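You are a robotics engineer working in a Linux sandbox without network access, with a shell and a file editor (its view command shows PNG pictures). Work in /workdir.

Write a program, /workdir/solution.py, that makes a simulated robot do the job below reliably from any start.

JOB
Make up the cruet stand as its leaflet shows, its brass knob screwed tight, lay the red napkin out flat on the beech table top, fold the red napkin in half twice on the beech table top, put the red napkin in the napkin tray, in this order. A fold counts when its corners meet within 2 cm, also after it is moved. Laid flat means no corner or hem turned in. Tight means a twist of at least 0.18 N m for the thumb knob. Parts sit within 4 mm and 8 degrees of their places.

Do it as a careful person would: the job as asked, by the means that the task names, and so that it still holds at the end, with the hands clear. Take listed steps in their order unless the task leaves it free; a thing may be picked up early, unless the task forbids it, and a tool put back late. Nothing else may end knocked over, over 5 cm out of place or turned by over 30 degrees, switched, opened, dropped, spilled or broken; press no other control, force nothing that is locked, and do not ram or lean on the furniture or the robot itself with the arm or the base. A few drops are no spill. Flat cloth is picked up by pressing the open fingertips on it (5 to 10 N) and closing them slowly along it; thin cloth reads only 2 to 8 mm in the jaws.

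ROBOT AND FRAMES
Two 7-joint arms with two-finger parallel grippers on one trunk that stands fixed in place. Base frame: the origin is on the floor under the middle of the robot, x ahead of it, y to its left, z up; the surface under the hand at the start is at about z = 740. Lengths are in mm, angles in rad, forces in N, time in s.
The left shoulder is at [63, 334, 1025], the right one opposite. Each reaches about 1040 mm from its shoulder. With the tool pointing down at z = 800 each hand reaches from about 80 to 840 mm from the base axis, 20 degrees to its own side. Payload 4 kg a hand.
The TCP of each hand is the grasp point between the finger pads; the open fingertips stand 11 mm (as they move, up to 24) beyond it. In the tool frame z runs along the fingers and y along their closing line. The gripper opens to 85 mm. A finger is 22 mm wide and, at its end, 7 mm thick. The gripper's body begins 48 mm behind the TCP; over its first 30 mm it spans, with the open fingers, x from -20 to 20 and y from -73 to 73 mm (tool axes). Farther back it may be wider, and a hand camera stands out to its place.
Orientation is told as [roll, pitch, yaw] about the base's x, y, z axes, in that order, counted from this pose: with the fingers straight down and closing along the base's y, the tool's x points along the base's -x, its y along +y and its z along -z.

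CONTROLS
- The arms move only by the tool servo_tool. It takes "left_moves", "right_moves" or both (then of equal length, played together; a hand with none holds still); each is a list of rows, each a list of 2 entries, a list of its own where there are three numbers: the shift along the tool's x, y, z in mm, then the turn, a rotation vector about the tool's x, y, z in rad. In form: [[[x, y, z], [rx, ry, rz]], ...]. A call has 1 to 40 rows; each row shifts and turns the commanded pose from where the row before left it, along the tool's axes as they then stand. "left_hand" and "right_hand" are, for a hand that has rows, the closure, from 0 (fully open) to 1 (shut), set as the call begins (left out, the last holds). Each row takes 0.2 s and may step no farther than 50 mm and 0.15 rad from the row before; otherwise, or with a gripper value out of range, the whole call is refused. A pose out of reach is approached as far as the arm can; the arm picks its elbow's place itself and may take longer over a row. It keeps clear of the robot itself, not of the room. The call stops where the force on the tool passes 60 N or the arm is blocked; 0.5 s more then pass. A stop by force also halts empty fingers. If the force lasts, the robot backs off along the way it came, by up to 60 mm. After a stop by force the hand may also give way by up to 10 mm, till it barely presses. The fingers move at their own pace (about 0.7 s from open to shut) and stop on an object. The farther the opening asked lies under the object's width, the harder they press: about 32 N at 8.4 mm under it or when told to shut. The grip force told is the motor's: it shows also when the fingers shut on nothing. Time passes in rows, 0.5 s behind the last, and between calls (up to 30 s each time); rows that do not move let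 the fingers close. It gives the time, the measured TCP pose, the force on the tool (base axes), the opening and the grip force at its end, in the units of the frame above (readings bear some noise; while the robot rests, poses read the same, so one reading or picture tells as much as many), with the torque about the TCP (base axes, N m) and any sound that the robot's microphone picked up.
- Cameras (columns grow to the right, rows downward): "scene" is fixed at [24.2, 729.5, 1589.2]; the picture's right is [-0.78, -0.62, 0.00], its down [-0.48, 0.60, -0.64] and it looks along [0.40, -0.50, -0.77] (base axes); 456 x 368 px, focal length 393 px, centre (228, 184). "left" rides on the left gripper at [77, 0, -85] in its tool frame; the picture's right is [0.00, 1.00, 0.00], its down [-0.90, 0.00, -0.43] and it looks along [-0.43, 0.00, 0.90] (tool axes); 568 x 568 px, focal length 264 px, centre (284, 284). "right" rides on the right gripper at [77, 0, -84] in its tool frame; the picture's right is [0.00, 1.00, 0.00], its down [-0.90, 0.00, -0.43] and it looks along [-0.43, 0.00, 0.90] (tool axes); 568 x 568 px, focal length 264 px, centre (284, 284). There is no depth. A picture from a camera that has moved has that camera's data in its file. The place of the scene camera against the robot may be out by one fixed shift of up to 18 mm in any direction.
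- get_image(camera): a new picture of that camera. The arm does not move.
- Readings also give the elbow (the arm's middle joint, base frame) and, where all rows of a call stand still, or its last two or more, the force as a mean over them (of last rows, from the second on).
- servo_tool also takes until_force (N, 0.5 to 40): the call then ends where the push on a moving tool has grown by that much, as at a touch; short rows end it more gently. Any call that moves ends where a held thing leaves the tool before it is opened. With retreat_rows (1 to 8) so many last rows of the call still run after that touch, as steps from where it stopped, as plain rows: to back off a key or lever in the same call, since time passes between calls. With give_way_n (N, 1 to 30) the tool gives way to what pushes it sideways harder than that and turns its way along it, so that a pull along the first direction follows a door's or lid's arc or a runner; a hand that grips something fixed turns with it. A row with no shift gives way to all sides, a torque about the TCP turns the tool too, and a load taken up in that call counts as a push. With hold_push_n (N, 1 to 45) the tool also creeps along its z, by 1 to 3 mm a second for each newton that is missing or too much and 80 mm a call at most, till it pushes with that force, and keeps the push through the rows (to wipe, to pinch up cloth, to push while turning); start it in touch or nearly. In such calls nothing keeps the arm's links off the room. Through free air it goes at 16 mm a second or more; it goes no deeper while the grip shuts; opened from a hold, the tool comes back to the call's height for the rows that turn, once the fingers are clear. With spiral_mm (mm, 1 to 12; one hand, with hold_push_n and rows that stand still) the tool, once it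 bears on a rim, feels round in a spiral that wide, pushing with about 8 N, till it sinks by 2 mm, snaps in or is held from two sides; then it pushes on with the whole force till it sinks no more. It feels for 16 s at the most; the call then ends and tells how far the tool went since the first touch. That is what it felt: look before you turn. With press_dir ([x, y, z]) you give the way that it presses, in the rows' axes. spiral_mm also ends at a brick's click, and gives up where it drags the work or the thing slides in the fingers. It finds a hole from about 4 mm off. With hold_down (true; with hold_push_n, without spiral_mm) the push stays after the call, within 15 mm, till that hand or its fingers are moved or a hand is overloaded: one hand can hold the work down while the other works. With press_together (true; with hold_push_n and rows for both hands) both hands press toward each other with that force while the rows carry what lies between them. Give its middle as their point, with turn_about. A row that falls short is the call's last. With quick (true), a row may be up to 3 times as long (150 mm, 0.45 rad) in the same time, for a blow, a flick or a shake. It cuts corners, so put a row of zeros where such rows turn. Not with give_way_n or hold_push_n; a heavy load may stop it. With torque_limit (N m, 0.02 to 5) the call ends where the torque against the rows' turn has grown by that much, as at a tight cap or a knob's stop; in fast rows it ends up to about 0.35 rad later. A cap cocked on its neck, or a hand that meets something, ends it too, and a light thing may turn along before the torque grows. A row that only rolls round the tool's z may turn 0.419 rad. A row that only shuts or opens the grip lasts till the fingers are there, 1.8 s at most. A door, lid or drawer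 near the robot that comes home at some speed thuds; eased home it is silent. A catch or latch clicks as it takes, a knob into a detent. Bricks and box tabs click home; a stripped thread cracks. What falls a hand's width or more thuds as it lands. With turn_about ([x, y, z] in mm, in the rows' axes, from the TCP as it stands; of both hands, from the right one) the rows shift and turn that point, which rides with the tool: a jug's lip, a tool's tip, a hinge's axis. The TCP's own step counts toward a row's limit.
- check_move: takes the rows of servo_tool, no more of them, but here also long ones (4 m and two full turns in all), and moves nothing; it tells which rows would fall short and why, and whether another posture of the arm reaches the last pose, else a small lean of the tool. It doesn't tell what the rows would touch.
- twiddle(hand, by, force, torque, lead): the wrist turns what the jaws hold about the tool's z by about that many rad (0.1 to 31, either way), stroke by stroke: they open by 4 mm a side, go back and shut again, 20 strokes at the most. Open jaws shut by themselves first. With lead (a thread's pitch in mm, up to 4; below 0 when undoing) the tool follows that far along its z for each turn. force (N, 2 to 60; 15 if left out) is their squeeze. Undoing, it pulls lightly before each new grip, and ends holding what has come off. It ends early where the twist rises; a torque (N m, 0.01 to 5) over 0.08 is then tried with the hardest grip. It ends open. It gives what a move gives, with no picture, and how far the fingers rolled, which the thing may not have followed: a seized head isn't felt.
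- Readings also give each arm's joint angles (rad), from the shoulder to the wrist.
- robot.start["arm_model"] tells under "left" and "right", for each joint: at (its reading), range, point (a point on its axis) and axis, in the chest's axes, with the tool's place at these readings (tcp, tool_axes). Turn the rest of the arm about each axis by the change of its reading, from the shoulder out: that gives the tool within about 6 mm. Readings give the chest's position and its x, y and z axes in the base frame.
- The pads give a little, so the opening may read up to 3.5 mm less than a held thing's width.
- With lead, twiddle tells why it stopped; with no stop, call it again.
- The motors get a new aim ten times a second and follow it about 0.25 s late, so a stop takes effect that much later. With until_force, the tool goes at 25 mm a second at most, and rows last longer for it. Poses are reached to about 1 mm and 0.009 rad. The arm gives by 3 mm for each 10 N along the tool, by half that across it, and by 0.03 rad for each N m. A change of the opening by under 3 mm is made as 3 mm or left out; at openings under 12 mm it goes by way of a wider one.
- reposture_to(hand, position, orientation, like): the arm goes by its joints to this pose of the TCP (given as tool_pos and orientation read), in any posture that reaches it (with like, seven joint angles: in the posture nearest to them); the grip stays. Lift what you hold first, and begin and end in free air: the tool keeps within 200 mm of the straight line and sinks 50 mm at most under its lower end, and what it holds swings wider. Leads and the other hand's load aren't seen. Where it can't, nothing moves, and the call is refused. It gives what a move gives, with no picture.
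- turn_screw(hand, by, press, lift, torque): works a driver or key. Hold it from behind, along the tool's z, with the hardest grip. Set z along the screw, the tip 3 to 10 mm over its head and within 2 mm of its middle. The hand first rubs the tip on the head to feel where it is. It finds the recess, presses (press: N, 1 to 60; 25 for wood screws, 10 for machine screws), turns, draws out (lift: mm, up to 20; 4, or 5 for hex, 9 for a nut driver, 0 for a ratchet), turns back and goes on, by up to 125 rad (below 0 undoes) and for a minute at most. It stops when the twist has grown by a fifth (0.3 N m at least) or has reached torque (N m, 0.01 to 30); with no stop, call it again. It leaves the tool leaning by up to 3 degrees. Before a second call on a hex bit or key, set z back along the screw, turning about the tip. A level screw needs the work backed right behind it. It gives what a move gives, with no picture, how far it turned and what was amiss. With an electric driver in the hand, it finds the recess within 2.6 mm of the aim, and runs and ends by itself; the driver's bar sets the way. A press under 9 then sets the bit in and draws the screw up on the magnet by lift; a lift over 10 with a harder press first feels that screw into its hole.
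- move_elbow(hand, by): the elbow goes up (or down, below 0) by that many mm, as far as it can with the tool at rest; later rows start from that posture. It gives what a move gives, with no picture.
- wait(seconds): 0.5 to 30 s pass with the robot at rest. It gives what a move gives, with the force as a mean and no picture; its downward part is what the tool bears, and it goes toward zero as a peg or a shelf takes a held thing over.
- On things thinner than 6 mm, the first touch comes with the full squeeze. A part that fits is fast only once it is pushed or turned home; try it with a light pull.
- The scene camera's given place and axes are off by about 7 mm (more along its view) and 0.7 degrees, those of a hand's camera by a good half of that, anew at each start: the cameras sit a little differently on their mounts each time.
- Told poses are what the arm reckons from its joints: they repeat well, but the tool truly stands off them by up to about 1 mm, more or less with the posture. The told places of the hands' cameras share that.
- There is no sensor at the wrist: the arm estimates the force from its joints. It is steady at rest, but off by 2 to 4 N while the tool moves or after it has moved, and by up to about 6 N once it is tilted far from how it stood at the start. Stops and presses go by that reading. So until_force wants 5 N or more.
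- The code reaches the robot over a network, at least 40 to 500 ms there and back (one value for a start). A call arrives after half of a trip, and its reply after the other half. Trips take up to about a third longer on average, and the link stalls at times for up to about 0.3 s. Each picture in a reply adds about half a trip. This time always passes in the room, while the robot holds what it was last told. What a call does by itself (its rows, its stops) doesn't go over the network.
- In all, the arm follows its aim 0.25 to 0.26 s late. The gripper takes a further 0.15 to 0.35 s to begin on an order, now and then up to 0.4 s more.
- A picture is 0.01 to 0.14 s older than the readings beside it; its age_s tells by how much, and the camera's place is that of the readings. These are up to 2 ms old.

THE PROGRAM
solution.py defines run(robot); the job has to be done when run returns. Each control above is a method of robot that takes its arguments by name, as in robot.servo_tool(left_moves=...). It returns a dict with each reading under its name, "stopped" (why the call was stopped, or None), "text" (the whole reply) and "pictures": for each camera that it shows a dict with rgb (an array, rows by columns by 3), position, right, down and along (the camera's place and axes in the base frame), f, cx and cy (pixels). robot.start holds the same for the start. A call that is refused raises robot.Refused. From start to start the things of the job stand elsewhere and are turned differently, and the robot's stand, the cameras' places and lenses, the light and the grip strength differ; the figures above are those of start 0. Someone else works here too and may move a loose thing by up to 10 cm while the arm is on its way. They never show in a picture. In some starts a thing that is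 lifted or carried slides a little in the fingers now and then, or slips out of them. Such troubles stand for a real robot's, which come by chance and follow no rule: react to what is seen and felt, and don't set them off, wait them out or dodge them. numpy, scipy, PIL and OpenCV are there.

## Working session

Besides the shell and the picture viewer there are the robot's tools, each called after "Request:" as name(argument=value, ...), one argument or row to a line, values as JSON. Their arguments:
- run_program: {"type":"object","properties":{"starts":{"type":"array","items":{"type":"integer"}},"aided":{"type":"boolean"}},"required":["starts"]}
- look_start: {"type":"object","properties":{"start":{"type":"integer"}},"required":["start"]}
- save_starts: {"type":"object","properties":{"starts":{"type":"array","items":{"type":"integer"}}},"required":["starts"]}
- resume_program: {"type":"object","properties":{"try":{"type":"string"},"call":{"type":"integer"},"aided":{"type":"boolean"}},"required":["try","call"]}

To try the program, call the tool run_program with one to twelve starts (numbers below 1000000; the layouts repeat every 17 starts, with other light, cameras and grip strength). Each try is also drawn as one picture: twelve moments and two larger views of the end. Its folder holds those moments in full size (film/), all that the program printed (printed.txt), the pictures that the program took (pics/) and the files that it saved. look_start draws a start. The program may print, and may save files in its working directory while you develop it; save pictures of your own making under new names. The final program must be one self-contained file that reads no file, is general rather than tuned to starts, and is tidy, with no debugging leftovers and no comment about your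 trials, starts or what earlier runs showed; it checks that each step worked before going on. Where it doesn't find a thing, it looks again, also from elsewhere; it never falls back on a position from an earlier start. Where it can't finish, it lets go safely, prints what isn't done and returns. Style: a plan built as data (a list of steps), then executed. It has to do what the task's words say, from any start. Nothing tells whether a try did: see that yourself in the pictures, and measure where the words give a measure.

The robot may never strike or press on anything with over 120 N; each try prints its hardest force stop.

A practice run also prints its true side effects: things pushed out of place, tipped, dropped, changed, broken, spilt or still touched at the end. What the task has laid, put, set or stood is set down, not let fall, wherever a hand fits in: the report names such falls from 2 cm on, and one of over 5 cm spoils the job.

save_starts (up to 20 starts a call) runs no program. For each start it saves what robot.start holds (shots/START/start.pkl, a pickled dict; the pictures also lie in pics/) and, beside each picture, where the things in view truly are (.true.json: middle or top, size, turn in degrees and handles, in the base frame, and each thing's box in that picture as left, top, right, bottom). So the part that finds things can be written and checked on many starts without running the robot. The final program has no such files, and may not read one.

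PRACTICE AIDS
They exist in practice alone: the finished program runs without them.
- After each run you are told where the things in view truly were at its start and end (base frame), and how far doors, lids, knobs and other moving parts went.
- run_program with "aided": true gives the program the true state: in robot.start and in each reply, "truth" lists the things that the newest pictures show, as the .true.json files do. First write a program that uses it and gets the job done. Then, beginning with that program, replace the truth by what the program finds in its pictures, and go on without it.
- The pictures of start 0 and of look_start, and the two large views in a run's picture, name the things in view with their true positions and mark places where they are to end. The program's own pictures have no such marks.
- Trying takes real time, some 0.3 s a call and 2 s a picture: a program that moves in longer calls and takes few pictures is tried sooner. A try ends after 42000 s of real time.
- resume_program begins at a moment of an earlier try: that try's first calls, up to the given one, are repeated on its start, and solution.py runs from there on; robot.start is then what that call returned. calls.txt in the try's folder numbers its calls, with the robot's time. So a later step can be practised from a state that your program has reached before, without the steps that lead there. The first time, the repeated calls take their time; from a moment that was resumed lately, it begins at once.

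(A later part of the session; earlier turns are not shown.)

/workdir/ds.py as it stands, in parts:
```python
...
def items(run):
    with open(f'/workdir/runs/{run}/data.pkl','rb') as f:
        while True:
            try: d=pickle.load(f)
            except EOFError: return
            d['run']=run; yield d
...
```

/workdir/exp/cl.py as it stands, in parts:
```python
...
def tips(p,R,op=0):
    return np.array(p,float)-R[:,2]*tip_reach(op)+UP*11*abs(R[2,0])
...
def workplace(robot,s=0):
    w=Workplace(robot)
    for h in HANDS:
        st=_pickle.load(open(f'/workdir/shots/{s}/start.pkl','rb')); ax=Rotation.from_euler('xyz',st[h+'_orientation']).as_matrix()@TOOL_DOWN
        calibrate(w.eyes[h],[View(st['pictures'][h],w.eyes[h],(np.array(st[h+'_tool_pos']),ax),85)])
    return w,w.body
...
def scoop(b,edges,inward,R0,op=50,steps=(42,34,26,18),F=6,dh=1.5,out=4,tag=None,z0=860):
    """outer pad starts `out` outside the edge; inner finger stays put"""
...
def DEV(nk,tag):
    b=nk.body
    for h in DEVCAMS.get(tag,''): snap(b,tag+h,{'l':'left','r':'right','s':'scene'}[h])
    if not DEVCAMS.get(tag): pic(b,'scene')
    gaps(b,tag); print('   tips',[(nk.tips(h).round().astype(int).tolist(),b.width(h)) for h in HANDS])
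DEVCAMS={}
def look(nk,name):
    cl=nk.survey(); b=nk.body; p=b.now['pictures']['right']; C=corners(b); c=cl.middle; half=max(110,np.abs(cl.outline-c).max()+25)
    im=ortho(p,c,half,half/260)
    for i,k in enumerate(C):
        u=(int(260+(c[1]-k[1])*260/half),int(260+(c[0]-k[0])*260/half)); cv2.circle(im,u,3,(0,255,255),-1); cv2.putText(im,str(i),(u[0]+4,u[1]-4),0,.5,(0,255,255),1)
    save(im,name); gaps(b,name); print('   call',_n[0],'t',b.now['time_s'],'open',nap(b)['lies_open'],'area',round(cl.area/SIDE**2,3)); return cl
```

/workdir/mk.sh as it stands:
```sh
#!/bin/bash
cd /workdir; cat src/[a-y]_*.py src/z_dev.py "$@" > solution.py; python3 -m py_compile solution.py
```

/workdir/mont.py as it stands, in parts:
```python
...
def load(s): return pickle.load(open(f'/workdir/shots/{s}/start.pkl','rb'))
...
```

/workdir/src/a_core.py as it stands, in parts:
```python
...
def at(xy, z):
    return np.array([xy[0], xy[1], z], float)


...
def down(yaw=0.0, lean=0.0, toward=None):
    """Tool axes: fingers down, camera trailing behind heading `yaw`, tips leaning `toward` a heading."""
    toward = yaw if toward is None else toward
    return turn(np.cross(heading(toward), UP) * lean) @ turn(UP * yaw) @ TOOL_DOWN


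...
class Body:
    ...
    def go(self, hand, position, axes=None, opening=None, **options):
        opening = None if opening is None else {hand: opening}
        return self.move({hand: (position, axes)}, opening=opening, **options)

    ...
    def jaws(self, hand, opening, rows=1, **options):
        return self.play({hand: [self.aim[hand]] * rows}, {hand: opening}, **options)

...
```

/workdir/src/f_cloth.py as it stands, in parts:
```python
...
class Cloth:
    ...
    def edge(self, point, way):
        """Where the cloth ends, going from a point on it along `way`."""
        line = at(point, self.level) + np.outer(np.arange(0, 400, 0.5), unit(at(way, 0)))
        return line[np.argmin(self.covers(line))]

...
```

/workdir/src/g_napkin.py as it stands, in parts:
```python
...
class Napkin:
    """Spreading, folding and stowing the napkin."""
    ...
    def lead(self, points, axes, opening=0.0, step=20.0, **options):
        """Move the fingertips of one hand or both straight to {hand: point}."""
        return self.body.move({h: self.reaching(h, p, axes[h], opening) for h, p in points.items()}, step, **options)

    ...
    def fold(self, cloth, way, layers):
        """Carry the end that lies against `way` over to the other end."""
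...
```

```bash
cd /workdir; cat src/b_vision.py src/d_place.py
```

```text
# ---------------------------------------------------------------- cameras

TABLE = 740.0
ENDLESS = 9.0

# Bounds on log brightness, log red/green and log green/blue, each counted from the beech top's.
TINTS = {
    "beech": ((-0.9, 0.6), (-0.07, 0.075), (-0.10, 0.11)),
    "blue": ((-1.0, 0.3), (-0.50, -0.25), (-0.65, -0.37)),
    "grey": ((-0.9, 0.1), (-0.23, -0.07), (-0.37, -0.15)),
    "white": ((-0.7, ENDLESS), (-0.22, -0.02), (-0.33, -0.09)),
    "steel": ((-0.7, ENDLESS), (-0.24, -0.04), (-0.36, -0.12)),
    "black": ((-ENDLESS, -0.5), (-0.35, 0.075), (-0.50, 0.12)),
    "yellow": ((-1.7, ENDLESS), (-0.04, 0.40), (0.25, ENDLESS)),
    "green": ((-2.0, 0.2), (-ENDLESS, -0.12), (-0.08, 0.45)),
    "brown": ((-1.4, -0.2), (0.06, 0.30), (-0.08, 0.32)),
    "red": ((-ENDLESS, ENDLESS), (0.36, ENDLESS), (-0.50, -0.02)),
    "hole": ((-ENDLESS, -1.15), (-ENDLESS, ENDLESS), (-ENDLESS, ENDLESS)),
}
TINT_SOFTNESS = np.array([0.2, 0.03, 0.06])

# Edges of one open fingertip in the tool frame, each with its brighter side on the right.
FINGER_EDGES = (((11, 44.1, -26), (11, 44.1, 3)), ((11, 49.4, -6), (11, 49.4, -24)),
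                ((7, 42.5, 9.2), (-7, 42.5, 9.2)), ((-10.5, 42.5, 1), (-10.5, 42.5, -16)))
MOUNT_SPREAD = np.array([4.0, 4.0, 7.0, 0.007, 0.007, 0.007])


def pick(image, pixels, outside=0.0):
    """Values of an image at (column, row) positions."""
    return ndimage.map_coordinates(image, [pixels[..., 1], pixels[..., 0]], order=1, cval=outside)


def mesh(xs, ys, z):
    return np.stack(np.broadcast_arrays(np.asarray(xs, float)[:, None], np.asarray(ys, float)[None], float(z)), -1)


def ring(count):
    angles = np.arange(count) * 2 * np.pi / count
    return np.stack([np.cos(angles), np.sin(angles), 0 * angles], 1)


def hand_boxes(opening):
    """The gripper as boxes (lowest corner, highest corner) in the tool frame."""
    gap, tip = opening / 2, tip_reach(opening)
    finger = [((-11, gap, tip - 8), (11, gap + 7.5, tip)), ((-11, gap, tip - 30), (11, gap + 12, tip - 8)),
              ((-14, gap, tip - 48), (14, gap + 22, tip - 30))]
    mirrored = [((low[0], -high[1], low[2]), (high[0], -low[1], high[2])) for low, high in finger]
    wide = 62 + 0.13 * opening
    rest = [((-20, -wide + 14, -48), (20, -gap, tip - 48)), ((-20, gap, -48), (20, wide - 14, tip - 48)),
            ((-20, -wide, -78), (20, wide, -48)), ((-44, -wide, -110), (44, wide, -78)),
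            ((-48, -48, -300), (48, 48, -110)), ((40, -26, -125), (100, 26, -70))]
    return np.array(finger + mirrored + rest, float)


def clearance(position, axes, opening, cloud):
    """The least distance between the gripper in this pose and a cloud of points."""
    boxes, local = hand_boxes(opening), (cloud - position) @ axes
    gaps = np.maximum(np.maximum(boxes[:, :1] - local, local - boxes[:, 1:]), 0)
    return float(np.linalg.norm(gaps, axis=2).min())


def droop(axes, opening):
    """How far the gripper's lowest corner hangs under the TCP."""
    return float(-(hand_boxes(opening) * axes[2]).min(1).sum(1).min())


class Eye:
    """What has been learnt about a hand camera: how it sits on its mount and how it renders beech."""

    def __init__(self):
        self.mount = np.zeros(6)
        self.beech = None


class View:
    """One picture from a hand camera."""

    def __init__(self, picture, eye, tool, opening):
        self.eye, self.tool, self.opening = eye, tool, opening
        self.focal, self.middle = picture["f"], np.array([picture["cx"], picture["cy"]]) - 0.5
        axes = np.array([picture["right"], picture["down"], picture["along"]], float).T
        self.told = np.array(picture["position"], float), Rotation.from_matrix(axes).as_matrix()
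        rgb = np.asarray(picture["rgb"], np.float32)
        self.light = np.log(rgb.mean(2) + 10)
        logs = np.log(cv2.GaussianBlur(rgb, (0, 0), 0.6) + 6)
        self.logs = np.dstack([logs.mean(2), logs[..., 0] - logs[..., 1], logs[..., 1] - logs[..., 2]])
        self.channels = np.array([self.light, 1.5 * self.logs[..., 1], self.logs[..., 2]])
        self.cache = {}

    def camera(self, mount=None):
        mount = self.eye.mount if mount is None else mount
        return self.told[0] + self.told[1] @ mount[:3], self.told[1] @ turn(mount[3:])

    def project(self, points, mount=None):
        position, axes = self.camera(mount)
        local = (points - position) @ axes
        return local[..., :2] / np.maximum(local[..., 2:], 1.0) * self.focal + self.middle

    def from_tool(self, points):
        return self.tool[0] + np.asarray(points, float) @ self.tool[1].T

    def clear(self):
        """1 where the picture is not taken up by the gripper."""
        if "clear" not in self.cache:
            mask = self.cache["clear"] = np.ones(self.light.shape, np.float32)
            for low, high in hand_boxes(self.opening)[:-2]:
                corners = np.array(list(itertools.product(*zip(low - 1.5, high + 1.5))))
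                corners[:, 0] = np.minimum(corners[:, 0], 30)
                pixels = np.clip(self.project(self.from_tool(corners)), -2000, 2000)
                cv2.fillConvexPoly(mask, cv2.convexHull(pixels.astype(np.int32)), 0)
            mask[int(0.8 * len(mask)):] = 0
        return self.cache["clear"]

    def colours(self):
        """Log brightness, red/green and green/blue, counted from the beech top's."""
        if "colours" not in self.cache:
            colours = self.cache["colours"] = self.logs - self.eye.beech
            beech = (np.abs(colours) < [0.9, 0.04, 0.06]).all(2) & (self.clear() > 0)
            if beech.sum() > 5000:
                colours[..., 0] -= np.median(colours[beech, 0])
        return self.cache["colours"]

    def tint(self, name):
        """From -1 where a pixel surely lacks this tint to 1 where it has it; 0 behind the gripper."""
        if name not in self.cache:
            low, high = np.array(TINTS[name]).T
            margin = np.minimum(self.colours() - low, high - self.colours()) / TINT_SOFTNESS
            self.cache[name] = (np.clip(margin.min(2), -1, 1) * self.clear()).astype(np.float32)
        return self.cache[name]

    def tint_at(self, name, points):
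        return pick(self.tint(name), self.project(points))

    def sees(self, points):
        return pick(self.clear(), self.project(points))

    def contour(self, points, tangents, mount=None, coloured=False):
        """An edge in the picture, for fit_edges."""
        image = self.channels if coloured else self.light
        return image, self.project(points, mount), self.project(points + 0.3 * tangents, mount)


def mean_tint(views, name, points):
    seen = sum(view.sees(points) for view in views)
    return sum(view.tint_at(name, points) for view in views) / np.maximum(seen, 1.0)


def right_of(pixels, ahead):
    along = ahead - pixels
    along /= np.maximum(np.linalg.norm(along, axis=-1, keepdims=True), 1e-9)
    return np.stack([-along[..., 1], along[..., 0]], -1)


def find_edges(image, pixels, ahead, reach):
    """The steepest edge near each point of a contour: its place, the normal, and whether it is there at all.

    In a grey image only a rise to the right counts; in a stack of channels any change does."""
    normals, steps = right_of(pixels, ahead), np.arange(-reach - 1.5, reach + 1.6, 0.125)
    lines = pixels[:, None] + normals[:, None] * steps[:, None]

    def slope(channel):
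        profile = sum(pick(channel, lines + side * normals[:, None, ::-1] * [1, -1], np.nan) for side in (-1, 0, 1))
        return np.nan_to_num(ndimage.gaussian_filter1d(profile / 3, 6, axis=1, order=1)[:, 12:-12] * 8)

    rise = slope(image) if image.ndim == 2 else np.linalg.norm([slope(channel) for channel in image], axis=0)
    return pixels + normals * steps[12:-12][rise.argmax(1), None], normals, rise.max(1) > 0.04


def fit_edges(contours, guess, spread, reaches):
    """Parameters that lay contours(parameters) on the pictures' edges, and how many of their points then fit."""
    guess = best = np.array(guess, float)
    for reach in reaches:
        edges = [find_edges(*contour, reach) for contour in contours(best)]

        def gaps(trial):
            return np.concatenate([((contour[1] - place) * normal).sum(1)[found]
                                   for contour, (place, normal, found) in zip(contours(trial), edges)])

        def misses(trial):
            scale = max(reach / 5, 0.5)
            sizes = gaps(trial) / scale
            return np.r_[(trial - guess) / spread, scale * np.sign(sizes) * np.sqrt(np.log1p(sizes ** 2))]

        best = guess + spread * optimize.least_squares(lambda x: misses(guess + spread * x), (best - guess) / spread,
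                                                       ftol=1e-5).x
    return best, int((np.abs(gaps(best)) < 0.8).sum())


def finger_contour(views):
    """The open fingertips as a function of the mount, in the median of these pictures."""
    image, view = np.median([view.light for view in views], 0), views[0]
    lines = [(np.array(a) * [1, side, 1], np.array(b) * [1, side, 1], side)
             for a, b in FINGER_EDGES for side in (1, -1)]
    points = view.from_tool(np.vstack([np.linspace(a, b, 12) for a, b, _ in lines]))
    tangents = np.repeat([unit(b - a) * side for a, b, side in lines], 12, 0) @ view.tool[1].T
    return lambda mount: (image, *view.contour(points, tangents, mount)[1:])


def calibrate(eye, views):
    """Learn a camera's mount from its own fingertips, and its colour of beech, from views of the table."""
    contour = finger_contour(views)
    image = cv2.GaussianBlur(contour(np.zeros(6))[0], (0, 0), 1.2)

    def contrast(mount):
        _, pixels, ahead = contour(mount)
        across = 2 * right_of(pixels, ahead)
        return np.clip(pick(image, pixels + across) - pick(image, pixels - across), -0.4, 0.4).sum()

    sideways, forward = np.arange(-9, 9.1, 1.5), np.arange(-18, 18.1, 3.0)
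    rough = max((np.r_[shift, 0, 0, 0] for shift in itertools.product(sideways, sideways, forward)), key=contrast)
    eye.mount, fitting = fit_edges(lambda mount: [contour(mount)], rough, MOUNT_SPREAD, (5, 3, 2))
    if fitting < 48:
        raise Failed("the camera does not show the fingertips clearly")
    samples = np.vstack([view.logs[20:300:4, 80:-80:4].reshape(-1, 3) for view in views])
    woody = samples[(samples[:, 1] > 0.04) & (samples[:, 1] < 0.3) & (samples[:, 2] > 0.06) & (samples[:, 2] < 0.5)]
    eye.beech = np.median(woody, 0)
    eye.beech = np.median(woody[(np.abs(woody - eye.beech) < [0.5, 0.05, 0.08]).all(1)], 0)


# ---------------------------------------------------------------- the workplace

CLEAR = ROD_TOP + 24
PARKED = {"left": np.array([400.0, 420.0, 1080.0]), "right": np.array([400.0, -420.0, 1080.0])}


class Workplace:
    """The robot at the table: looking, and crossing the table above all that stands on it."""

    def __init__(self, robot):
        self.body = Body(robot)
        self.eyes = {hand: Eye() for hand in HANDS}
        self.table = None

    def look(self, hand):
        picture = self.body.call("get_image", camera=hand)["pictures"][hand]
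        return View(picture, self.eyes[hand], self.body.pose(hand), self.body.width(hand))

    def travel(self, hand, position, axes, level=CLEAR + 14, opening=None, then=()):
        """Rise to a level and cross to above a position; the hand turns only well back from the leaflet."""
        body = self.body
        here, start_axes = body.aim[hand]
        start, end = at(here, max(here[2], level)), at(position, max(position[2], level))

        def kept_back(point):
            limit = self.table.leaflet_foot - 40 + 0.37 * (point[2] - 900) if self.table else np.inf
            return np.r_[min(point[0], limit), point[1:]] if point[2] < 1040 else point

        for point, wanted, crossing in ((start, start_axes, False), (kept_back(start), start_axes, False),
                                        (kept_back(end), axes, True), (end, axes, False)):
            if crossing or np.linalg.norm(point - body.aim[hand][0]) > 1:
                body.go(hand, point, body.leaning(hand, point, wanted, 0.985), unwind=crossing,
                        opening=opening if crossing else None, then=[(position, axes), *then])

    def view_from(self, hand, position, axes):
        self.travel(hand, position, axes, opening=FULL_OPENING)
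        return self.look(hand)

    def lower(self, hand, position, axes, force=10):
        """Go down to a pose, feeling for things in the way."""
        for _ in range(3):
            before = self.body.pose(hand)[0]
            if not self.body.go(hand, position, axes, step=20, until_force=force):
                return
            if np.linalg.norm(self.body.pose(hand)[0] - before) < 6:
                break
        raise Failed(f"something is in the way of the {hand} hand")

    def withdraw(self, hand):
        """Raise an empty hand clear of the table, whatever posture it was left in."""
        position = self.body.aim[hand][0]
        try:
            self.travel(hand, position, self.body.aim[hand][1], CLEAR + 60)
            self.travel(hand, position, TOOL_DOWN, CLEAR + 60, opening=FULL_OPENING)
        except OutOfReach:
            self.body.untangle(hand)

    def park(self, hand):
        self.travel(hand, PARKED[hand], TOOL_DOWN)
```

```bash
cd /workdir; cat src/f_cloth.py src/g_napkin.py src/z_dev.py exp/cl.py exp/g3.py exp/g6.py
```

```text
# ---------------------------------------------------------------- seeing the napkin

SIDE, LYING = 318.0, TABLE + 1


def across(way):
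    """The level direction to the left of another."""
    return np.cross(UP, unit(at(way, 0)))


def disc(radius):
    return cv2.getStructuringElement(cv2.MORPH_ELLIPSE, (2 * radius + 1,) * 2)


class Cloth:
    """The napkin as some views show it: mapped from straight above, a millimetre to a cell."""

    def __init__(self, views, middle, half=330, level=LYING):
        self.views, self.level = views, level
        self.origin = at(middle, level) - [half, half, 0]
        self.plane = self.origin + mesh(np.arange(2 * half), np.arange(2 * half), 0)
        red = (mean_tint(views, "red", self.plane) > 0).astype(np.uint8)
        labels, count = ndimage.label(cv2.morphologyEx(red, cv2.MORPH_CLOSE, disc(9)))
        sizes = np.bincount(labels.ravel(), minlength=2)[1:]
        if sizes.max() < 2500:
            raise Failed("the napkin was not found")
        self.mask = ndimage.binary_fill_holes(labels == sizes.argmax() + 1)
        self.area, self.middle = float(self.mask.sum()), self.plane[self.mask].mean(0)
        border = max(cv2.findContours(self.mask.astype(np.uint8), cv2.RETR_EXTERNAL, cv2.CHAIN_APPROX_NONE)[0], key=len)
        self.outline = self.plane[border[:, 0, 1], border[:, 0, 0]]

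    def covers(self, points):
        return pick(self.mask.astype(np.float32), (points - self.origin)[..., 1::-1]) > 0.5

    def paleness(self, points):
        """From 0 on the red ground to 1 on a stripe."""
        seen = sum(view.sees(points) for view in self.views)
        redness = sum(pick(view.colours()[..., 1], view.project(points)) * view.sees(points) for view in self.views)
        return np.clip((0.65 - redness / np.maximum(seen, 1e-3)) / 0.5, 0, 1) * (seen > 0.9) * self.covers(points)

    def on_stripe(self, point, way, reach=24):
        """The nearest point on a stripe that runs about along `way` near a point."""
        offsets = np.arange(-reach, reach + 0.1, 0.5)
        patch = at(point, self.level) + offsets[:, None, None] * across(way) + np.arange(-9, 10)[:, None] * unit(at(way, 0))
        profile = ndimage.gaussian_filter1d(np.median(self.paleness(patch), 1), 5)
        if np.ptp(profile) < 0.2:
            raise Failed("the napkin's middle stripe cannot be made out")
        return at(point, self.level) + offsets[profile.argmax()] * across(way)

    def edge(self, point, way):
        """Where the cloth ends, going from a point on it along `way`."""
        line = at(point, self.level) + np.outer(np.arange(0, 400, 0.5), unit(at(way, 0)))
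        return line[np.argmin(self.covers(line))]

    def tip(self, way):
        """The point of the outline that lies farthest along a direction."""
        return self.outline[np.argmax(self.outline @ way)]


# ---------------------------------------------------------------- handling the napkin

SIDES = {"left": 1, "right": -1}
SCOOP_OPENINGS = (50, 42, 34, 26, 18)
TENT = 41.0


def tips_at(point, axes, opening=0.0):
    """The pose that puts the fingertips at a point."""
    return np.asarray(point, float) - axes[:, 2] * tip_reach(opening), axes


class Napkin:
    """Spreading, folding and stowing the napkin."""

    def __init__(self, place):
        self.place, self.body = place, place.body
        self.spot = None

    def tips(self, hand):
        position, axes = self.body.pose(hand)
        return position + axes[:, 2] * tip_reach(self.body.width(hand))

    def reaching(self, hand, point, axes, opening=0.0):
        """The pose with the fingertips at a point, leaned as far as it takes to reach there."""
        axes = self.body.leaning(hand, tips_at(point, axes, opening)[0], axes, 0.985)
        return tips_at(point, axes, opening)

    def lead(self, points, axes, opening=0.0, step=20.0, **options):
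        """Move the fingertips of one hand or both straight to {hand: point}."""
        return self.body.move({h: self.reaching(h, p, axes[h], opening) for h, p in points.items()}, step, **options)

    def hover(self, poses, opening):
        """Bring the hands, from their own sides, to poses just above the cloth."""
        body, middle = self.body, np.mean([p for p, _ in poses.values()], 0)
        for hand, (position, axes) in poses.items():
            self.place.travel(hand, at(position + 50 * unit(position - middle), CLEAR), axes, opening=opening)
        body.move({h: self.reaching(h, at(p, TABLE + 70), r) for h, (p, r) in poses.items()}, opening=dict.fromkeys(poses, opening))
        body.move(poses, step=30)
        for hand, pose in poses.items():
            body.settle(hand, *pose, 1.0)

    def press(self, poses, rows, opening=None):
        """Bear on the cloth while the hands shift to these poses and the fingers to an opening."""
        body = self.body
        body.play({h: [(at(p, body.aim[h][0][2]), r)] * rows for h, (p, r) in poses.items()},
                  None if opening is None else dict.fromkeys(poses, opening), hold_push_n=6)
        body.aim.update({hand: body.pose(hand) for hand in poses})

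    def scoop(self, edges, inward, axes):
        """Take all layers at {hand: point of an edge}: one finger pins them, the other sweeps the edge up to it."""
        def poses(opening):
            lean = turn(across(inward) * -1.5 / (opening + 7))
            return {h: tips_at(at(p + inward * (46 - opening / 2), TABLE + 9), lean @ axes[h], opening)
                    for h, p in edges.items()}

        self.hover(poses(SCOOP_OPENINGS[0]), SCOOP_OPENINGS[0])
        self.press(poses(SCOOP_OPENINGS[0]), 6)
        for opening in SCOOP_OPENINGS[1:]:
            self.press(poses(opening), 2, opening)
        self.press(poses(SCOOP_OPENINGS[-1]), 3, 0)

    def fold(self, cloth, way, layers):
        """Carry the end that lies against `way` over to the other end."""
        side = across(way) * np.sign(across(way).sum())

        def end(toward):
            corners = {h: cloth.tip(toward + s * side) for h, s in SIDES.items()}
            line = unit(corners["left"] - corners["right"])
            outward = across(line) * np.sign(across(line) @ toward)
            points = {h: cloth.edge(corners[h] - s * 21 * line - 25 * outward, outward) for h, s in SIDES.items()}
            return points, line, outward, {h: down(bearing(-s * line)) for h, s in SIDES.items()}

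        (grips, _, behind, axes), (goals, line, ahead, final) = end(-way), end(way)
        self.scoop(grips, -behind, axes)
        DEV(self, "scooped")
        start = {hand: self.tips(hand) for hand in HANDS}
        middle, span = (goals["left"] + goals["right"]) / 2, apart(*start.values())
        stop = {h: middle + s * span / 2 * line - ahead * (TENT - 2 * layers) for h, s in SIDES.items()}
        length, top = apart(start["left"], stop["left"]), TABLE + 4 * layers
        for share, height in ((0.08, top + 20), (0.5, top + 0.42 * length), (0.94, top + 27), (1.0, top + 7)):
            self.lead({h: at(start[h] + share * (stop[h] - start[h]), height) for h in HANDS}, final if share > 0.3 else axes)
        DEV(self, "down")
        self.body.move({h: self.reaching(h, at(stop[h] + 12 * ahead, top + 5), final[h], 30) for h in HANDS}, 6, opening=dict.fromkeys(HANDS, 30))
        DEV(self, "opened")
        self.lead({h: at(stop[h] + 62 * ahead, top + 5) for h in HANDS}, final, 30, step=12)
        DEV(self, "swept")
        self.lead({h: at(stop[h] + 62 * ahead, top + 70) for h in HANDS}, final, 30, step=40)

    def survey(self):
        """Look down on the work spot with the right hand, the left one out of the way."""
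        self.place.park("left")
        return Cloth([self.place.view_from("right", at(self.spot, 1040), TOOL_DOWN)], self.spot)

# ---- development aids
import time as _time, json as _json, pickle as _pickle, os as _os
_call=Body.call
_n=[0]
def log(*a):
    with open('log.txt','a') as f: _print(*a,file=f)
import builtins as _b
_print=_b.print
def _logged(self,control,**a):
    t=_time.time(); r=_call(self,control,**a); _n[0]+=1
    hs=[h for h in HANDS if h+'_moves' in a or a.get('hand')==h]
    if control=='get_image':
        if SAVE_PICS:
            c=dict(r['pictures'][a['camera']]); c['png']=cv2.imencode('.png',c.pop('rgb'))[1]
            with open('data.pkl','ab') as f: _pickle.dump(dict(n=_n[0],cam=a['camera'],pic=c,truth=r.get('truth'),tag=TAG[0],now={k:v for k,v in self.now.items() if k.startswith(('left_','right_'))}),f)
        n=[t for t in (r.get('truth') or []) if t['name']=='red napkin']
        if DEV_LOG: log(f'#{_n[0]}   pic',a['camera'],*([n[0].get('own_corners'),n[0].get('lies_open')] if n else []))
        return r
    extra={k:str(v)[:150] for k,v in r.items() if not k.startswith(('left_','right_','chest','left joints','right joints','stopped')) and k not in('text','truth','pictures','time_s')}
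    if DEV_LOG and 'time_s' in r: log(f"#{_n[0]} {r['time_s']} {control[:5]}",*[f"{h[0].upper()}{len(a.get(h+'_moves',[]))} {np.round(r[h+'_tool_pos'],1).tolist()} {np.round(r[h+'_orientation'],2).tolist()} q{np.round(r[h+'_joint angles'][3:],1).tolist()} F{np.round(r[h+'_wrist_force']).astype(int).tolist()} w{r[h+'_grip_width']} g{r[h+'_grip_force']}" for h in hs],(r['stopped'] or '')[:75],f'[{_time.time()-t:.0f}s]',extra or '')
    return r
DEV_LOG=True
SAVE_PICS=True
TAG=['']
Body.call=_logged
_init=Body.__init__
def _init2(self,robot):
    if 'arm_model' not in robot.start:
        robot.start['arm_model']=_pickle.load(open('/workdir/shots/0/start.pkl','rb'))['arm_model']
    if 'left_tool_pos' not in robot.start: robot.start.update(robot.wait(seconds=0.5))
    _init(self,robot)
Body.__init__=_init2
def thing(b,name):
    for t in b.now.get('truth') or []:
        if t['name']==name and 'centre' in t: return t
def pic(b,c): return b.call('get_image',camera=c)['pictures'][c]
def DEV(*a): pass
# dev cloth helpers
KN={}
def nap(b):
    t=thing(b,'red napkin')
    if t: KN['red napkin']=t
    return KN.get('red napkin')
def corners(b): return np.array(nap(b)['own_corners'])
def ortho(p,c,half=260,mm=1.0,z=741):
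    n=int(2*half/mm); g=(np.arange(n)-n/2+.5)*mm
    P=np.stack([c[0]-g[:,None]+0*g[None],c[1]-g[None]+0*g[:,None],np.full((n,n),z)],-1)-np.array(p['position'])
    d=P@np.array(p['along']); u=p['cx']-.5+p['f']*(P@np.array(p['right']))/d; v=p['cy']-.5+p['f']*(P@np.array(p['down']))/d
    return cv2.remap(np.ascontiguousarray(p['rgb']),u.astype(np.float32),v.astype(np.float32),cv2.INTER_CUBIC)
_s=[0]
def save(im,name):
    _s[0]+=1; cv2.imwrite(f's{_s[0]:02d}_{name}.png',im[:,:,::-1])
def snap(b,name,cam='scene',c=(520,60)):
    p=pic(b,cam); im=p['rgb']
    if cam=='scene':
        v=at(c,830)-p['position']; u=int(p['cx']+p['f']*(v@p['right'])/(v@p['along'])); w=int(p['cy']+p['f']*(v@p['down'])/(v@p['along']))
        im=cv2.resize(cv2.copyMakeBorder(im,130,130,130,130,0)[w:w+260,u:u+260],(520,520),interpolation=cv2.INTER_CUBIC)
    save(im,name)
def park(b,h):
    s=1 if h=='left' else -1
    return at([400,s*400],1080),down(0)
def top(b,name,c,h='right'):
    o='left' if h=='right' else 'right'
    p=np.array([min(c[0]-10,600),c[1],1075.0])
    b.move({x:(at(b.aim[x][0],max(b.aim[x][0][2],930)),b.leaning(x,at(b.aim[x][0],max(b.aim[x][0][2],930)),b.aim[x][1])) for x in HANDS})
    if b.aim[o][0][2]<1000: b.go(o,at([min(b.aim[o][0][0],520),b.aim[o][0][1]+(150 if o=='left' else -150)],1000))
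    b.move({o:(park(b,o)[0],b.aim[o][1])}); b.go(h,p,b.leaning(h,p,down(0)),opening=85,unwind=True)
    q=pic(b,h); im=ortho(q,c); C=corners(b)
    for i,k in enumerate(C):
        u=(int(260+c[1]-k[1]),int(260+c[0]-k[0])); cv2.circle(im,u,3,(0,255,255),-1); cv2.putText(im,str(i),(u[0]+4,u[1]-4),0,.5,(0,255,255),1)
    cv2.putText(im,f"{name} {nap(b)['lies_open']}",(4,510),0,.5,(0,255,0),1)
    save(im,name); print(name,'call',_n[0],'open',nap(b)['lies_open'],C.astype(int).tolist(),'sides',[int(np.linalg.norm(C[i]-C[i-1])) for i in range(4)],'diag',[int(np.linalg.norm(C[i]-C[i+2])) for i in (0,1)])
    return C
def tips(p,R,op=0):
    return np.array(p,float)-R[:,2]*tip_reach(op)+UP*11*abs(R[2,0])
def paxes(b,h,p,closing,prefer=None):
    best=None
    for yaw in (closing+np.pi/2,closing-np.pi/2):
        for lean in sorted(np.arange(-0.7,0.71,0.05),key=abs):
            R=down(yaw,lean)
            if b.arms[h].stretch(tips(at(p,800),R),R)<0.97: break
        q=b.foresee(h,[(tips(at(p,760),R),R)])[0]
        cost=max(abs(wrap(q[6]))-2.2,0)*3+(0 if prefer is None else -np.cos(yaw-prefer))+(lean<-0.5)*3
        if best is None or cost<best[0]: best=(cost,R)
    return best[1]
def pinch(b,pts,R,op=48,F=6,z=741):
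    b.move({h:(tips(at(p,860),R[h],op),b.leaning(h,tips(at(p,860),R[h],op),R[h],0.985)) for h,p in pts.items()},opening={h:op for h in pts},unwind=True)
    b.move({h:(tips(at(p,z+8),R[h],op),R[h]) for h,p in pts.items()},step=30)
    for h,p in pts.items(): b.settle(h,tips(at(p,z+8),R[h],op),R[h],1.0)
    b.play({h:[b.aim[h]]*6 for h in pts},hold_push_n=F)
    b.play({h:[b.aim[h]]*3 for h in pts},{h:0 for h in pts},hold_push_n=F)
    for h in pts: b.aim[h]=b.pose(h)
    b.play({h:[b.aim[h]] for h in pts},{h:0 for h in pts})
    print('pinched',[(h,b.width(h)) for h in pts])
def unpinch(b,hs,op=48,F=5):
    b.play({h:[b.aim[h]]*5 for h in hs},hold_push_n=F)
    b.play({h:[b.aim[h]]*3 for h in hs},{h:op for h in hs},hold_push_n=F)
    for h in hs: b.aim[h]=b.pose(h)
def rise(b,hs,by,step=20): b.move({h:(b.aim[h][0]+UP*by,None) for h in hs},step=step)
def both(b,x,yc,z,sep,Y,lean=0,**k):
    G={}
    for h,s in zip(HANDS,(1,-1)):
        R=down(Y[h],lean,0); p=np.array([x,yc+s*sep/2,z]); R=b.leaning(h,p-24*R[:,2],R,0.98); G[h]=(p-24*R[:,2],R)
    return b.move(G,**k)
def tipsep(b): return float(np.linalg.norm((b.pose('left')[0]+24*b.pose('left')[1][:,2])-(b.pose('right')[0]+24*b.pose('right')[1][:,2])))
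def yaw_of(R): return bearing(R[:,1])-np.pi/2
def stroke(b,pts,ways,R,F=5,op=0,rows=8):
    b.move({h:(tips(at(p,860),R[h],op),b.leaning(h,tips(at(p,860),R[h],op),R[h],0.985)) for h,p in pts.items()},opening={h:op for h in pts},unwind=True)
    b.move({h:(tips(at(p,749),R[h],op),R[h]) for h,p in pts.items()},step=30)
    b.play({h:[b.aim[h]]*6 for h in pts},hold_push_n=F)
    for h in pts: b.aim[h]=b.pose(h)
    b.play({h:glide(b.aim[h],(b.aim[h][0]+ways[h],b.aim[h][1]),rows) for h in pts},hold_push_n=F)
    for h in pts: b.aim[h]=b.pose(h)
def show(b,n): pic(b,'scene'); C=corners(b); print(n,C.astype(int).tolist(),'gaps',[int(np.linalg.norm(C[i]-C[j])) for i,j in ((0,1),(2,3),(0,3),(1,2),(0,2),(1,3))]); return C
def one(b,h,p,R,**k): return b.go(h,np.array(p,float)-24*R[:,2],R,**k)
def duo(b,mid,ang,sep,R0,ang0,**k):
    """tips on a line through mid at heading ang (right -> left)"""
    G={}
    for h,s in zip(HANDS,(1,-1)):
        R=turn(UP*(ang-ang0))@R0[h]; G[h]=(tips(np.array(mid,float)+s*sep/2*heading(ang),R),R)
    return b.move(G,**k)
def tipxy(b,h): return b.pose(h)[0]+24*b.pose(h)[1][:,2]
def lay_line(b,mid,n,ang,sep,R,path,step=18):
    for s,z in path: duo(b,at(mid+n*s,z),ang,sep,R,ang,step=step)
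_play=Body.play
def _play2(self,*a,**k):
    try: return _play(self,*a,**k)
    except Failed as e:
        if 'left the tool' not in str(e): raise
        print('(left the tool)'); return False
Body.play=_play2
def close_look(b,h,name,p,yaw=None,z=860,half=90):
    R=down(yaw if yaw is not None else 0.0); b.go(h,at(p,z),R,opening=85,unwind=True); q=pic(b,h)
    save(ortho(q,p,half,half/260),name); return q
def workplace(robot,s=0):
    w=Workplace(robot)
    for h in HANDS:
        st=_pickle.load(open(f'/workdir/shots/{s}/start.pkl','rb')); ax=Rotation.from_euler('xyz',st[h+'_orientation']).as_matrix()@TOOL_DOWN
        calibrate(w.eyes[h],[View(st['pictures'][h],w.eyes[h],(np.array(st[h+'_tool_pos']),ax),85)])
    return w,w.body
def hover(b,pts,R,op,z=749):
    b.move({h:(tips(at(p,860),R[h],op),b.leaning(h,tips(at(p,860),R[h],op),R[h],0.985)) for h,p in pts.items()},opening={h:op for h in pts},unwind=True)
    b.move({h:(tips(at(p,z),R[h],op),R[h]) for h,p in pts.items()},step=30)
    for h,p in pts.items(): b.settle(h,tips(at(p,z),R[h],op),R[h],1.0)
def nip(b,hs,F=8):
    b.play({h:[b.aim[h]]*6 for h in hs},hold_push_n=F)
    b.play({h:[b.aim[h]]*3 for h in hs},{h:0 for h in hs},hold_push_n=F)
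    for h in hs: b.aim[h]=b.pose(h)
    b.play({h:[b.aim[h]] for h in hs},{h:0 for h in hs})
    print('pinched',[(h,b.width(h)) for h in hs])
def scoop(b,edges,inward,R0,op=50,steps=(42,34,26,18),F=6,dh=1.5,out=4,tag=None,z0=860):
    """outer pad starts `out` outside the edge; inner finger stays put"""
    def pose(h,w,z):
        R=turn(np.cross(inward,UP)*dh/(max(w,14)+7))@R0[h]
        return tips(at(edges[h]+inward*(op-out-w/2),z),R,w),R
    hs=list(edges)
    b.move({h:pose(h,op,z0) for h in hs},opening={h:op for h in hs},unwind=True)
    b.move({h:pose(h,op,749) for h in hs},step=30)
    for h in hs: b.settle(h,*pose(h,op,749),1.0)
    b.play({h:[b.aim[h]]*6 for h in hs},hold_push_n=F)
    if tag: snap(b,'on',tag)
    for w in steps:
        P={}
        for h in hs:
            b.aim[h]=b.pose(h); p,R=pose(h,w,741); P[h]=[(at(p,b.aim[h][0][2]),R)]*3
        b.play(P,{h:w for h in hs},hold_push_n=F)
    for h in hs: b.aim[h]=b.pose(h)
    b.play({h:[b.aim[h]]*3 for h in hs},{h:0 for h in hs},hold_push_n=F)
    for h in hs: b.aim[h]=b.pose(h)
    b.play({h:[b.aim[h]] for h in hs},{h:0 for h in hs}); print('scooped',[(h,b.width(h)) for h in hs])
    if tag: snap(b,'shut',tag)
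def carry(b,T,R0,n,way,step=18):
    """way: (s along n, z, lean of the tips toward n)"""
    for s,z,lean in way:
        G={}
        for h in T:
            R=turn(np.cross(n,UP)*lean)@R0[h]; G[h]=(at(T[h]+n*s,z)-24*R[:,2],R)
        b.move(G,step=step)
def gaps(b,n):
    C=corners(b); print(f'{n:8s}',C.astype(int).tolist(),'gaps',[int(np.linalg.norm(C[i]-C[j])) for i,j in ((0,1),(2,3),(0,3),(1,2),(0,2),(1,3))])
def DEV(nk,tag):
    b=nk.body
    for h in DEVCAMS.get(tag,''): snap(b,tag+h,{'l':'left','r':'right','s':'scene'}[h])
    if not DEVCAMS.get(tag): pic(b,'scene')
    gaps(b,tag); print('   tips',[(nk.tips(h).round().astype(int).tolist(),b.width(h)) for h in HANDS])
DEVCAMS={}
def look(nk,name):
    cl=nk.survey(); b=nk.body; p=b.now['pictures']['right']; C=corners(b); c=cl.middle; half=max(110,np.abs(cl.outline-c).max()+25)
    im=ortho(p,c,half,half/260)
    for i,k in enumerate(C):
        u=(int(260+(c[1]-k[1])*260/half),int(260+(c[0]-k[0])*260/half)); cv2.circle(im,u,3,(0,255,255),-1); cv2.putText(im,str(i),(u[0]+4,u[1]-4),0,.5,(0,255,255),1)
    save(im,name); gaps(b,name); print('   call',_n[0],'t',b.now['time_s'],'open',nap(b)['lies_open'],'area',round(cl.area/SIDE**2,3)); return cl
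DEVCAMS.update(down='r',swept='r')
def run(robot):
    w,b=workplace(robot); nk=Napkin(w); nk.spot=np.array([480.,110,741])
    cl=look(nk,'flat')
    nk.fold(cl,np.array([-1.,0,0]),1)
    nk.spot=np.array([420.,110,741]); cl=look(nk,'fold1')
    nk.fold(cl,np.array([0,-1.,0]),2)
    nk.spot=np.array([420.,40,741]); cl=look(nk,'fold2')
DEVCAMS.update(w32='r',risen='r',w24='r',w16='r',w0='r',up='r',opened='r')
def run(robot):
    w,b=workplace(robot); nk=Napkin(w); pic(b,'right'); C=corners(b)
    m=at(C.mean(0),0); n=unit(at(C[2]+C[3]-C[0]-C[1],0)); e=across(n); ang=bearing(e)
    R={'left':down(ang+np.pi),'right':down(ang)}
    b.go('right',at(m+e*10,900),R['right'],opening=85,unwind=True); cl=Cloth([w.look('right')],m+e*80)
    hem=cl.edge(cl.on_stripe(m+e*25,e),-e); spine=cl.edge(cl.on_stripe(m+e*130,e),e)
    pts={'right':cl.on_stripe(hem+e*26,e),'left':cl.on_stripe(spine-e*18,e)}; print(hem,pts)
    b.go('right',at(pts['right']-e*10,884),R['right'],opening=44)
    b.go('left',at(pts['left']+e*40+[0,100,0],900),R['left'],unwind=True)
    hover(b,pts,R,48); P={h:b.aim[h] for h in HANDS}; nk.press(P,6); DEV(nk,'w48')
    for op in (44,40,36,32): nk.press(P,1,op)
    DEV(nk,'w32'); rise(b,HANDS,4); DEV(nk,'risen')
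    for op in (24,16,0):
        b.play({h:[b.aim[h]] for h in HANDS},{h:op for h in HANDS}); DEV(nk,f'w{op}')
    sep=float(np.linalg.norm((tipxy(b,'left')-tipxy(b,'right'))[:2])); m=(tipxy(b,'left')+tipxy(b,'right'))/2; ang=bearing(tipxy(b,'left')-tipxy(b,'right'))
    lay_line(b,m,n,ang,sep,R,[(0,790),(0,830),(-60,920)]); DEV(nk,'up')
    lay_line(b,m,n,ang,sep,R,[(-100,905),(-20,860),(70,790),(120,754)])
    b.play({h:[b.aim[h]] for h in HANDS},{h:44 for h in HANDS}); DEV(nk,'opened')
    rise(b,HANDS,60); nk.spot=np.array([520.,50,741]); look(nk,'end')
```

```bash
cd /workdir; cut -c1-60,200- runs/050_start0/log.txt | awk '{print $1,$2,$3,$4}' > /tmp/a.txt; grep -o '\[[0-9]*s\]' runs/050_start0/log.txt | tr '\n' ' '; echo; grep -v pic runs/050_start0/log.txt | awk '{print $2}' | tr '\n' ' '; echo; python3 - <<'E'
import json
t=json.load(open('shots/0/'+[f for f in __import__('os').listdir('shots/0') if f.endswith('true.json')][0])) if any(f.endswith('true.json') for f in __import__('os').listdir('shots/0')) else None
import glob
for f in glob.glob('shots/0/**/*scene*.true.json',recursive=True):
    t=json.load(open(f))
    for x in (t if isinstance(t,list) else t['things']): print({k:v for k,v in x.items() if k!='box'})
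E
```

```text
[1s] [1s] [2s] [5s] [1s] [1s] [4s] [5s] [5s] [5s] [6s] [8s] [6s] [9s] [9s] [5s] [6s] [5s] [3s] [1s] [2s] [1s] [5s] [4s] [1s] [1s] [2s] [3s] [3s] [6s] [6s] [7s] [7s] [8s] [9s] [8s] [11s] [10s] [7s] [7s] [5s] [3s] [1s] [3s] [1s] [1s] 
377.9 379.1 382.9 390.5 391.8 393.2 395.1 396.8 398.5 400.1 401.8 403.7 405.3 407.6 409.8 410.9 412.7 414.9 416.5 417.7 420.9 422.0 429.6 435.6 437.5 438.9 440.2 441.2 442.2 444.1 445.8 447.5 449.1 450.8 452.2 453.8 456.1 458.3 459.4 461.3 463.5 465.1 466.2 471.4 472.6 474.4 
{'name': 'cruet stand', 'centre': [625.0, 358.0, 803.0], 'size': [136.0, 136.0, 126.0], 'yaw': -108.0, 'tilt': 0, 'foot_top_z': [740.0, 866.0]}
{'name': 'handle post', 'centre': [487.0, 543.0, 796.0], 'size': [20.0, 20.0, 88.0], 'yaw': -90.0, 'tilt': 0, 'foot_top_z': [752.0, 840.0]}
{'name': 'salt shaker', 'centre': [344.0, 370.0, 778.0], 'size': [36.0, 36.0, 76.0], 'yaw': -42.0, 'tilt': 0, 'foot_top_z': [740.0, 816.0]}
{'name': 'pepper shaker', 'centre': [376.0, 288.0, 778.0], 'size': [36.0, 36.0, 76.0], 'yaw': 62.0, 'tilt': 0, 'foot_top_z': [740.0, 816.0]}
{'name': 'sesame oil cruet', 'centre': [481.0, 378.0, 784.0], 'size': [36.0, 36.0, 88.0], 'yaw': -110.0, 'tilt': 0, 'foot_top_z': [740.0, 828.0]}
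{'name': 'rice vinegar cruet', 'centre': [376.0, 443.0, 784.0], 'size': [36.0, 36.0, 88.0], 'yaw': -11.0, 'tilt': 0, 'foot_top_z': [740.0, 828.0]}
{'name': 'thumb knob', 'centre': [441.0, 585.0, 751.0], 'size': [28.0, 28.0, 22.0], 'yaw': -153.0, 'tilt': 0, 'foot_top_z': [740.0, 762.0]}
{'name': 'red napkin', 'centre': [765.0, -213.0, 770.0], 'corners': [[862.0, -172.0, 757.0], [734.0, -90.0, 763.0], [663.0, -251.0, 756.0], [801.0, -341.0, 757.0]], 'top_z': 801.0, 'own_corners': [[749.0, -84.0, 759.0], [663.0, -251.0, 756.0], [801.0, -341.0, 757.0], [862.0, -172.0, 757.0]], 'lies_open': 0.32}
{'name': 'beech table top', 'top': [648.0, 100.0, 740.0], 'size': [970.0, 680.0], 'yaw': -90.0}
{'name': 'napkin tray', 'top': [458.0, -220.0, 745.0], 'size': [222.0, 222.0], 'yaw': -90.0}
{'name': 'napkin tray', 'centre': [458.0, -220.0, 754.0], 'size': [236.0, 236.0, 28.0], 'yaw': -90.0, 'tilt': 0, 'foot_top_z': [740.0, 768.0]}
{'name': 'peg board', 'centre': [457.0, 543.0, 755.0], 'size': [55.0, 115.0, 30.0], 'yaw': -90.0, 'tilt': 0, 'foot_top_z': [740.0, 770.0]}
{'name': 'leaflet', 'centre': [848.0, 332.0, 873.0], 'size': [420.0, 193.0, 265.0], 'yaw': -89.0, 'tilt': 0, 'foot_top_z': [740.0, 1005.0]}
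```

```bash
cd /workdir; sed -n '/^class Table/,$p' src/c_things.py | head -120; cat exp/c4.py
```

```text
class Table:
    """The beech top: its front and left edges, where it is bare, and where the leaflet stands on it."""

    CELL = 5.0
    XS, YS = np.arange(150, 1150, CELL), np.arange(-750, 900, CELL)

    def __init__(self, views, stand):
        self.plane = mesh(self.XS, self.YS, TABLE)
        beech = np.max([view.tint_at("beech", self.plane) for view in views], 0) > 0.2
        labels, _ = ndimage.label(ndimage.binary_opening(beech, iterations=2))
        self.bare = labels == np.bincount(labels.ravel())[1:].argmax() + 1
        self.front = self.XS[np.argmax(self.bare.sum(1) > 60)]
        self.left = self.YS[::-1][np.argmax(self.bare.sum(0)[::-1] > 30)]
        x, y = self.plane[..., 0], self.plane[..., 1]
        back = ~self.bare & (x > self.front + 380) & (y < self.left - 10) & (y > self.left - 560)
        back &= stand.outside_by(self.plane) > 8
        labels, count = ndimage.label(ndimage.binary_opening(back, np.ones((13, 13))))
        sheet = labels == np.bincount(labels.ravel())[1:].argmax() + 1
        self.leaflet_foot = x[sheet].min()
        across = y[sheet & (x < self.leaflet_foot + 60)]
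        self.leaflet_span = across.min(), across.max()

    def leaflet_cloud(self):
        face = mesh(np.arange(0, 100, 3.0), np.arange(self.leaflet_span[0] - 5, self.leaflet_span[1] + 15, 10), 0)
        face[..., 2] = 2.7 * face[..., 0]
        return face.reshape(-1, 3) + [self.leaflet_foot, 0, TABLE]

    def may_bear(self, points):
        """Where a loose part can rest: on the beech top or the table beside it, off the leaflet and the basket."""
        x, y = points[..., 0], points[..., 1]
        behind = (x > self.leaflet_foot + 10) & (y > self.leaflet_span[0])
        behind |= (x > self.front + 240) & (y < self.left - 550)
        return (x > self.front - 3) & (x < self.front + 600) & (y < self.left + 200) & (y > self.left - 680) & ~behind
KN={}
def T(b):
    for t in b.now.get('truth') or []:
        if 'centre' in t: KN[t['name']]=t
def cmp(tag,part):
    t=KN.get(part.shape.name)
    log('   ',tag,part.shape.name,np.round(part.middle,1),'tilt',round(np.degrees(part.tilt)),'axis',np.round(part.axis,2),'score',round(part.score,2),*(['err',np.round(part.middle-t['centre'],1),'true tilt',t['tilt']] if t else []))
def wrapm(cls,name,after):
    f=getattr(cls,name)
    def g(self,*a,**k):
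        r=f(self,*a,**k); after(self,r,*a); return r
    setattr(cls,name,g)
wrapm(Workplace,'look',lambda s,r,*a:T(s.body))
wrapm(Cruet,'examine',lambda s,r,*a:cmp('EXAM',r))
def _pres(s,r,shape,entry):
    TAG[0]='aimed:'+shape.name; s.place.look('left'); TAG[0]=''
    st=KN['cruet stand']; y=np.radians(st['yaw']); c=np.array(st['centre']); t=np.array(KN[shape.name]['centre'])
    goal=min([c+54.5*heading(y+np.pi/4+i*np.pi/2) for i in range(4)]+[c],key=lambda g:apart(g,t)); R=s.body.pose('left')[1]
    log('    AIM',shape.name,'miss(tool)',np.round(R.T@at(t-goal,0),1)[:2],'hand err',np.round(R.T@(s.in_hand().middle-t),1),'stand err',np.round(R.T@at(s.stand.middle-c,0),1)[:2],'score',round(s.held.score,2))
wrapm(Cruet,'present',_pres)
def _home(s,r,v,sh):
    p=fit_outline(v,s.home(sh),np.eye(3),[1,1,3,FIXED,FIXED],(5,3,2)); log('    HOME',sh.name,r,np.round(p.middle-s.home(sh).middle,1),round(p.score,2),round(p.shows_in(v),2))
wrapm(Cruet,'is_home',_home)
wrapm(Cruet,'knob_height',lambda s,r:log('    KNOBH',r,KN['thumb knob']['centre']))
wrapm(Cruet,'survey',lambda s,r:log('    SURV',*["%s %.0f t%.0f %.2f"%(p.shape.name[:4],np.linalg.norm(p.middle-KN[p.shape.name]["centre"]),p.tilt,p.score) for p in s.loose.values()]))
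def attempt(c,name,f,*a,tries=3):
    for i in range(tries):
        log('== STEP',name)
        try: f(*a); return True
        except Failed as e:
            log('!! FAILED',name,e); print('retry',name,':',e)
            try: c.let_go()
            except Failed as e: log('!! LETGO FAILED',e); print('letgo',e)
    print('GAVE UP',name); return False
def cruet_steps(c):
    return [('survey',c.survey),('post',c.fit,POST),('knob',c.start_knob),('tighten',c.tighten_knob)]+[('reach',c.bring_stand_in_reach)]+[(s.name,c.fit,s) for s in BOTTLES]+[('away',c.clear_stand_away),('tighten',c.tighten_knob),('check',c.check)]
def run(robot):
    w=Workplace(robot); c=Cruet(w)
    for st in cruet_steps(c):
        if not attempt(c,*st): return
    print('done')
```

```bash
cd /workdir; cat >> exp/cl.py <<'E'
def shove(b,frm,to,z=790):
    R=down(0); b.go('left',at(b.aim['left'][0],max(b.aim['left'][0][2],920))); b.go('left',at(frm,920),R,opening=60,unwind=True); b.go('left',at(frm,z)); b.jaws('left',0); b.go('left',at(frm,910)); b.go('left',at(to,910)); b.go('left',at(to,z+1),step=30); b.jaws('left',60); b.go('left',at(to,920))
E
cat > exp/t1.py <<'E'
DEVCAMS.update(down='r',swept='r',rim='s',over='s',inside='s',lift='s')
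def run(robot):
    w,b=workplace(robot); nk=Napkin(w); shove(b,(376,288),(335,535))
    nk.spot=np.array([420.,110,741]); cl=look(nk,'fold1')
    nk.fold(cl,np.array([0,1.,0]),2)
    nk.spot=np.array([420.,190,741]); cl=look(nk,'fold2')
    out=np.array([0,-1.,0]); edge=cl.edge(cl.middle,out); R={'right':down(0)}
    nk.scoop({'right':edge},-out,R); DEV(nk,'scooped')
    t=nk.tips('right'); nk.lead({'right':t+[0,-15,35]},R); DEV(nk,'lift')
    nk.lead({'right':[458,-60,800]},R); DEV(nk,'rim')
    nk.lead({'right':[458,-180,795]},R); DEV(nk,'over')
    nk.lead({'right':[458,-265,775]},R); nk.lead({'right':[458,-275,757]},R); DEV(nk,'inside')
    b.jaws('right',40); nk.lead({'right':[458,-275,860]},R,40)
    nk.spot=np.array([458.,-220,745]); cl=look(nk,'tray')
E
./mk.sh exp/cl.py exp/t1.py
```

```text
(no output)
```

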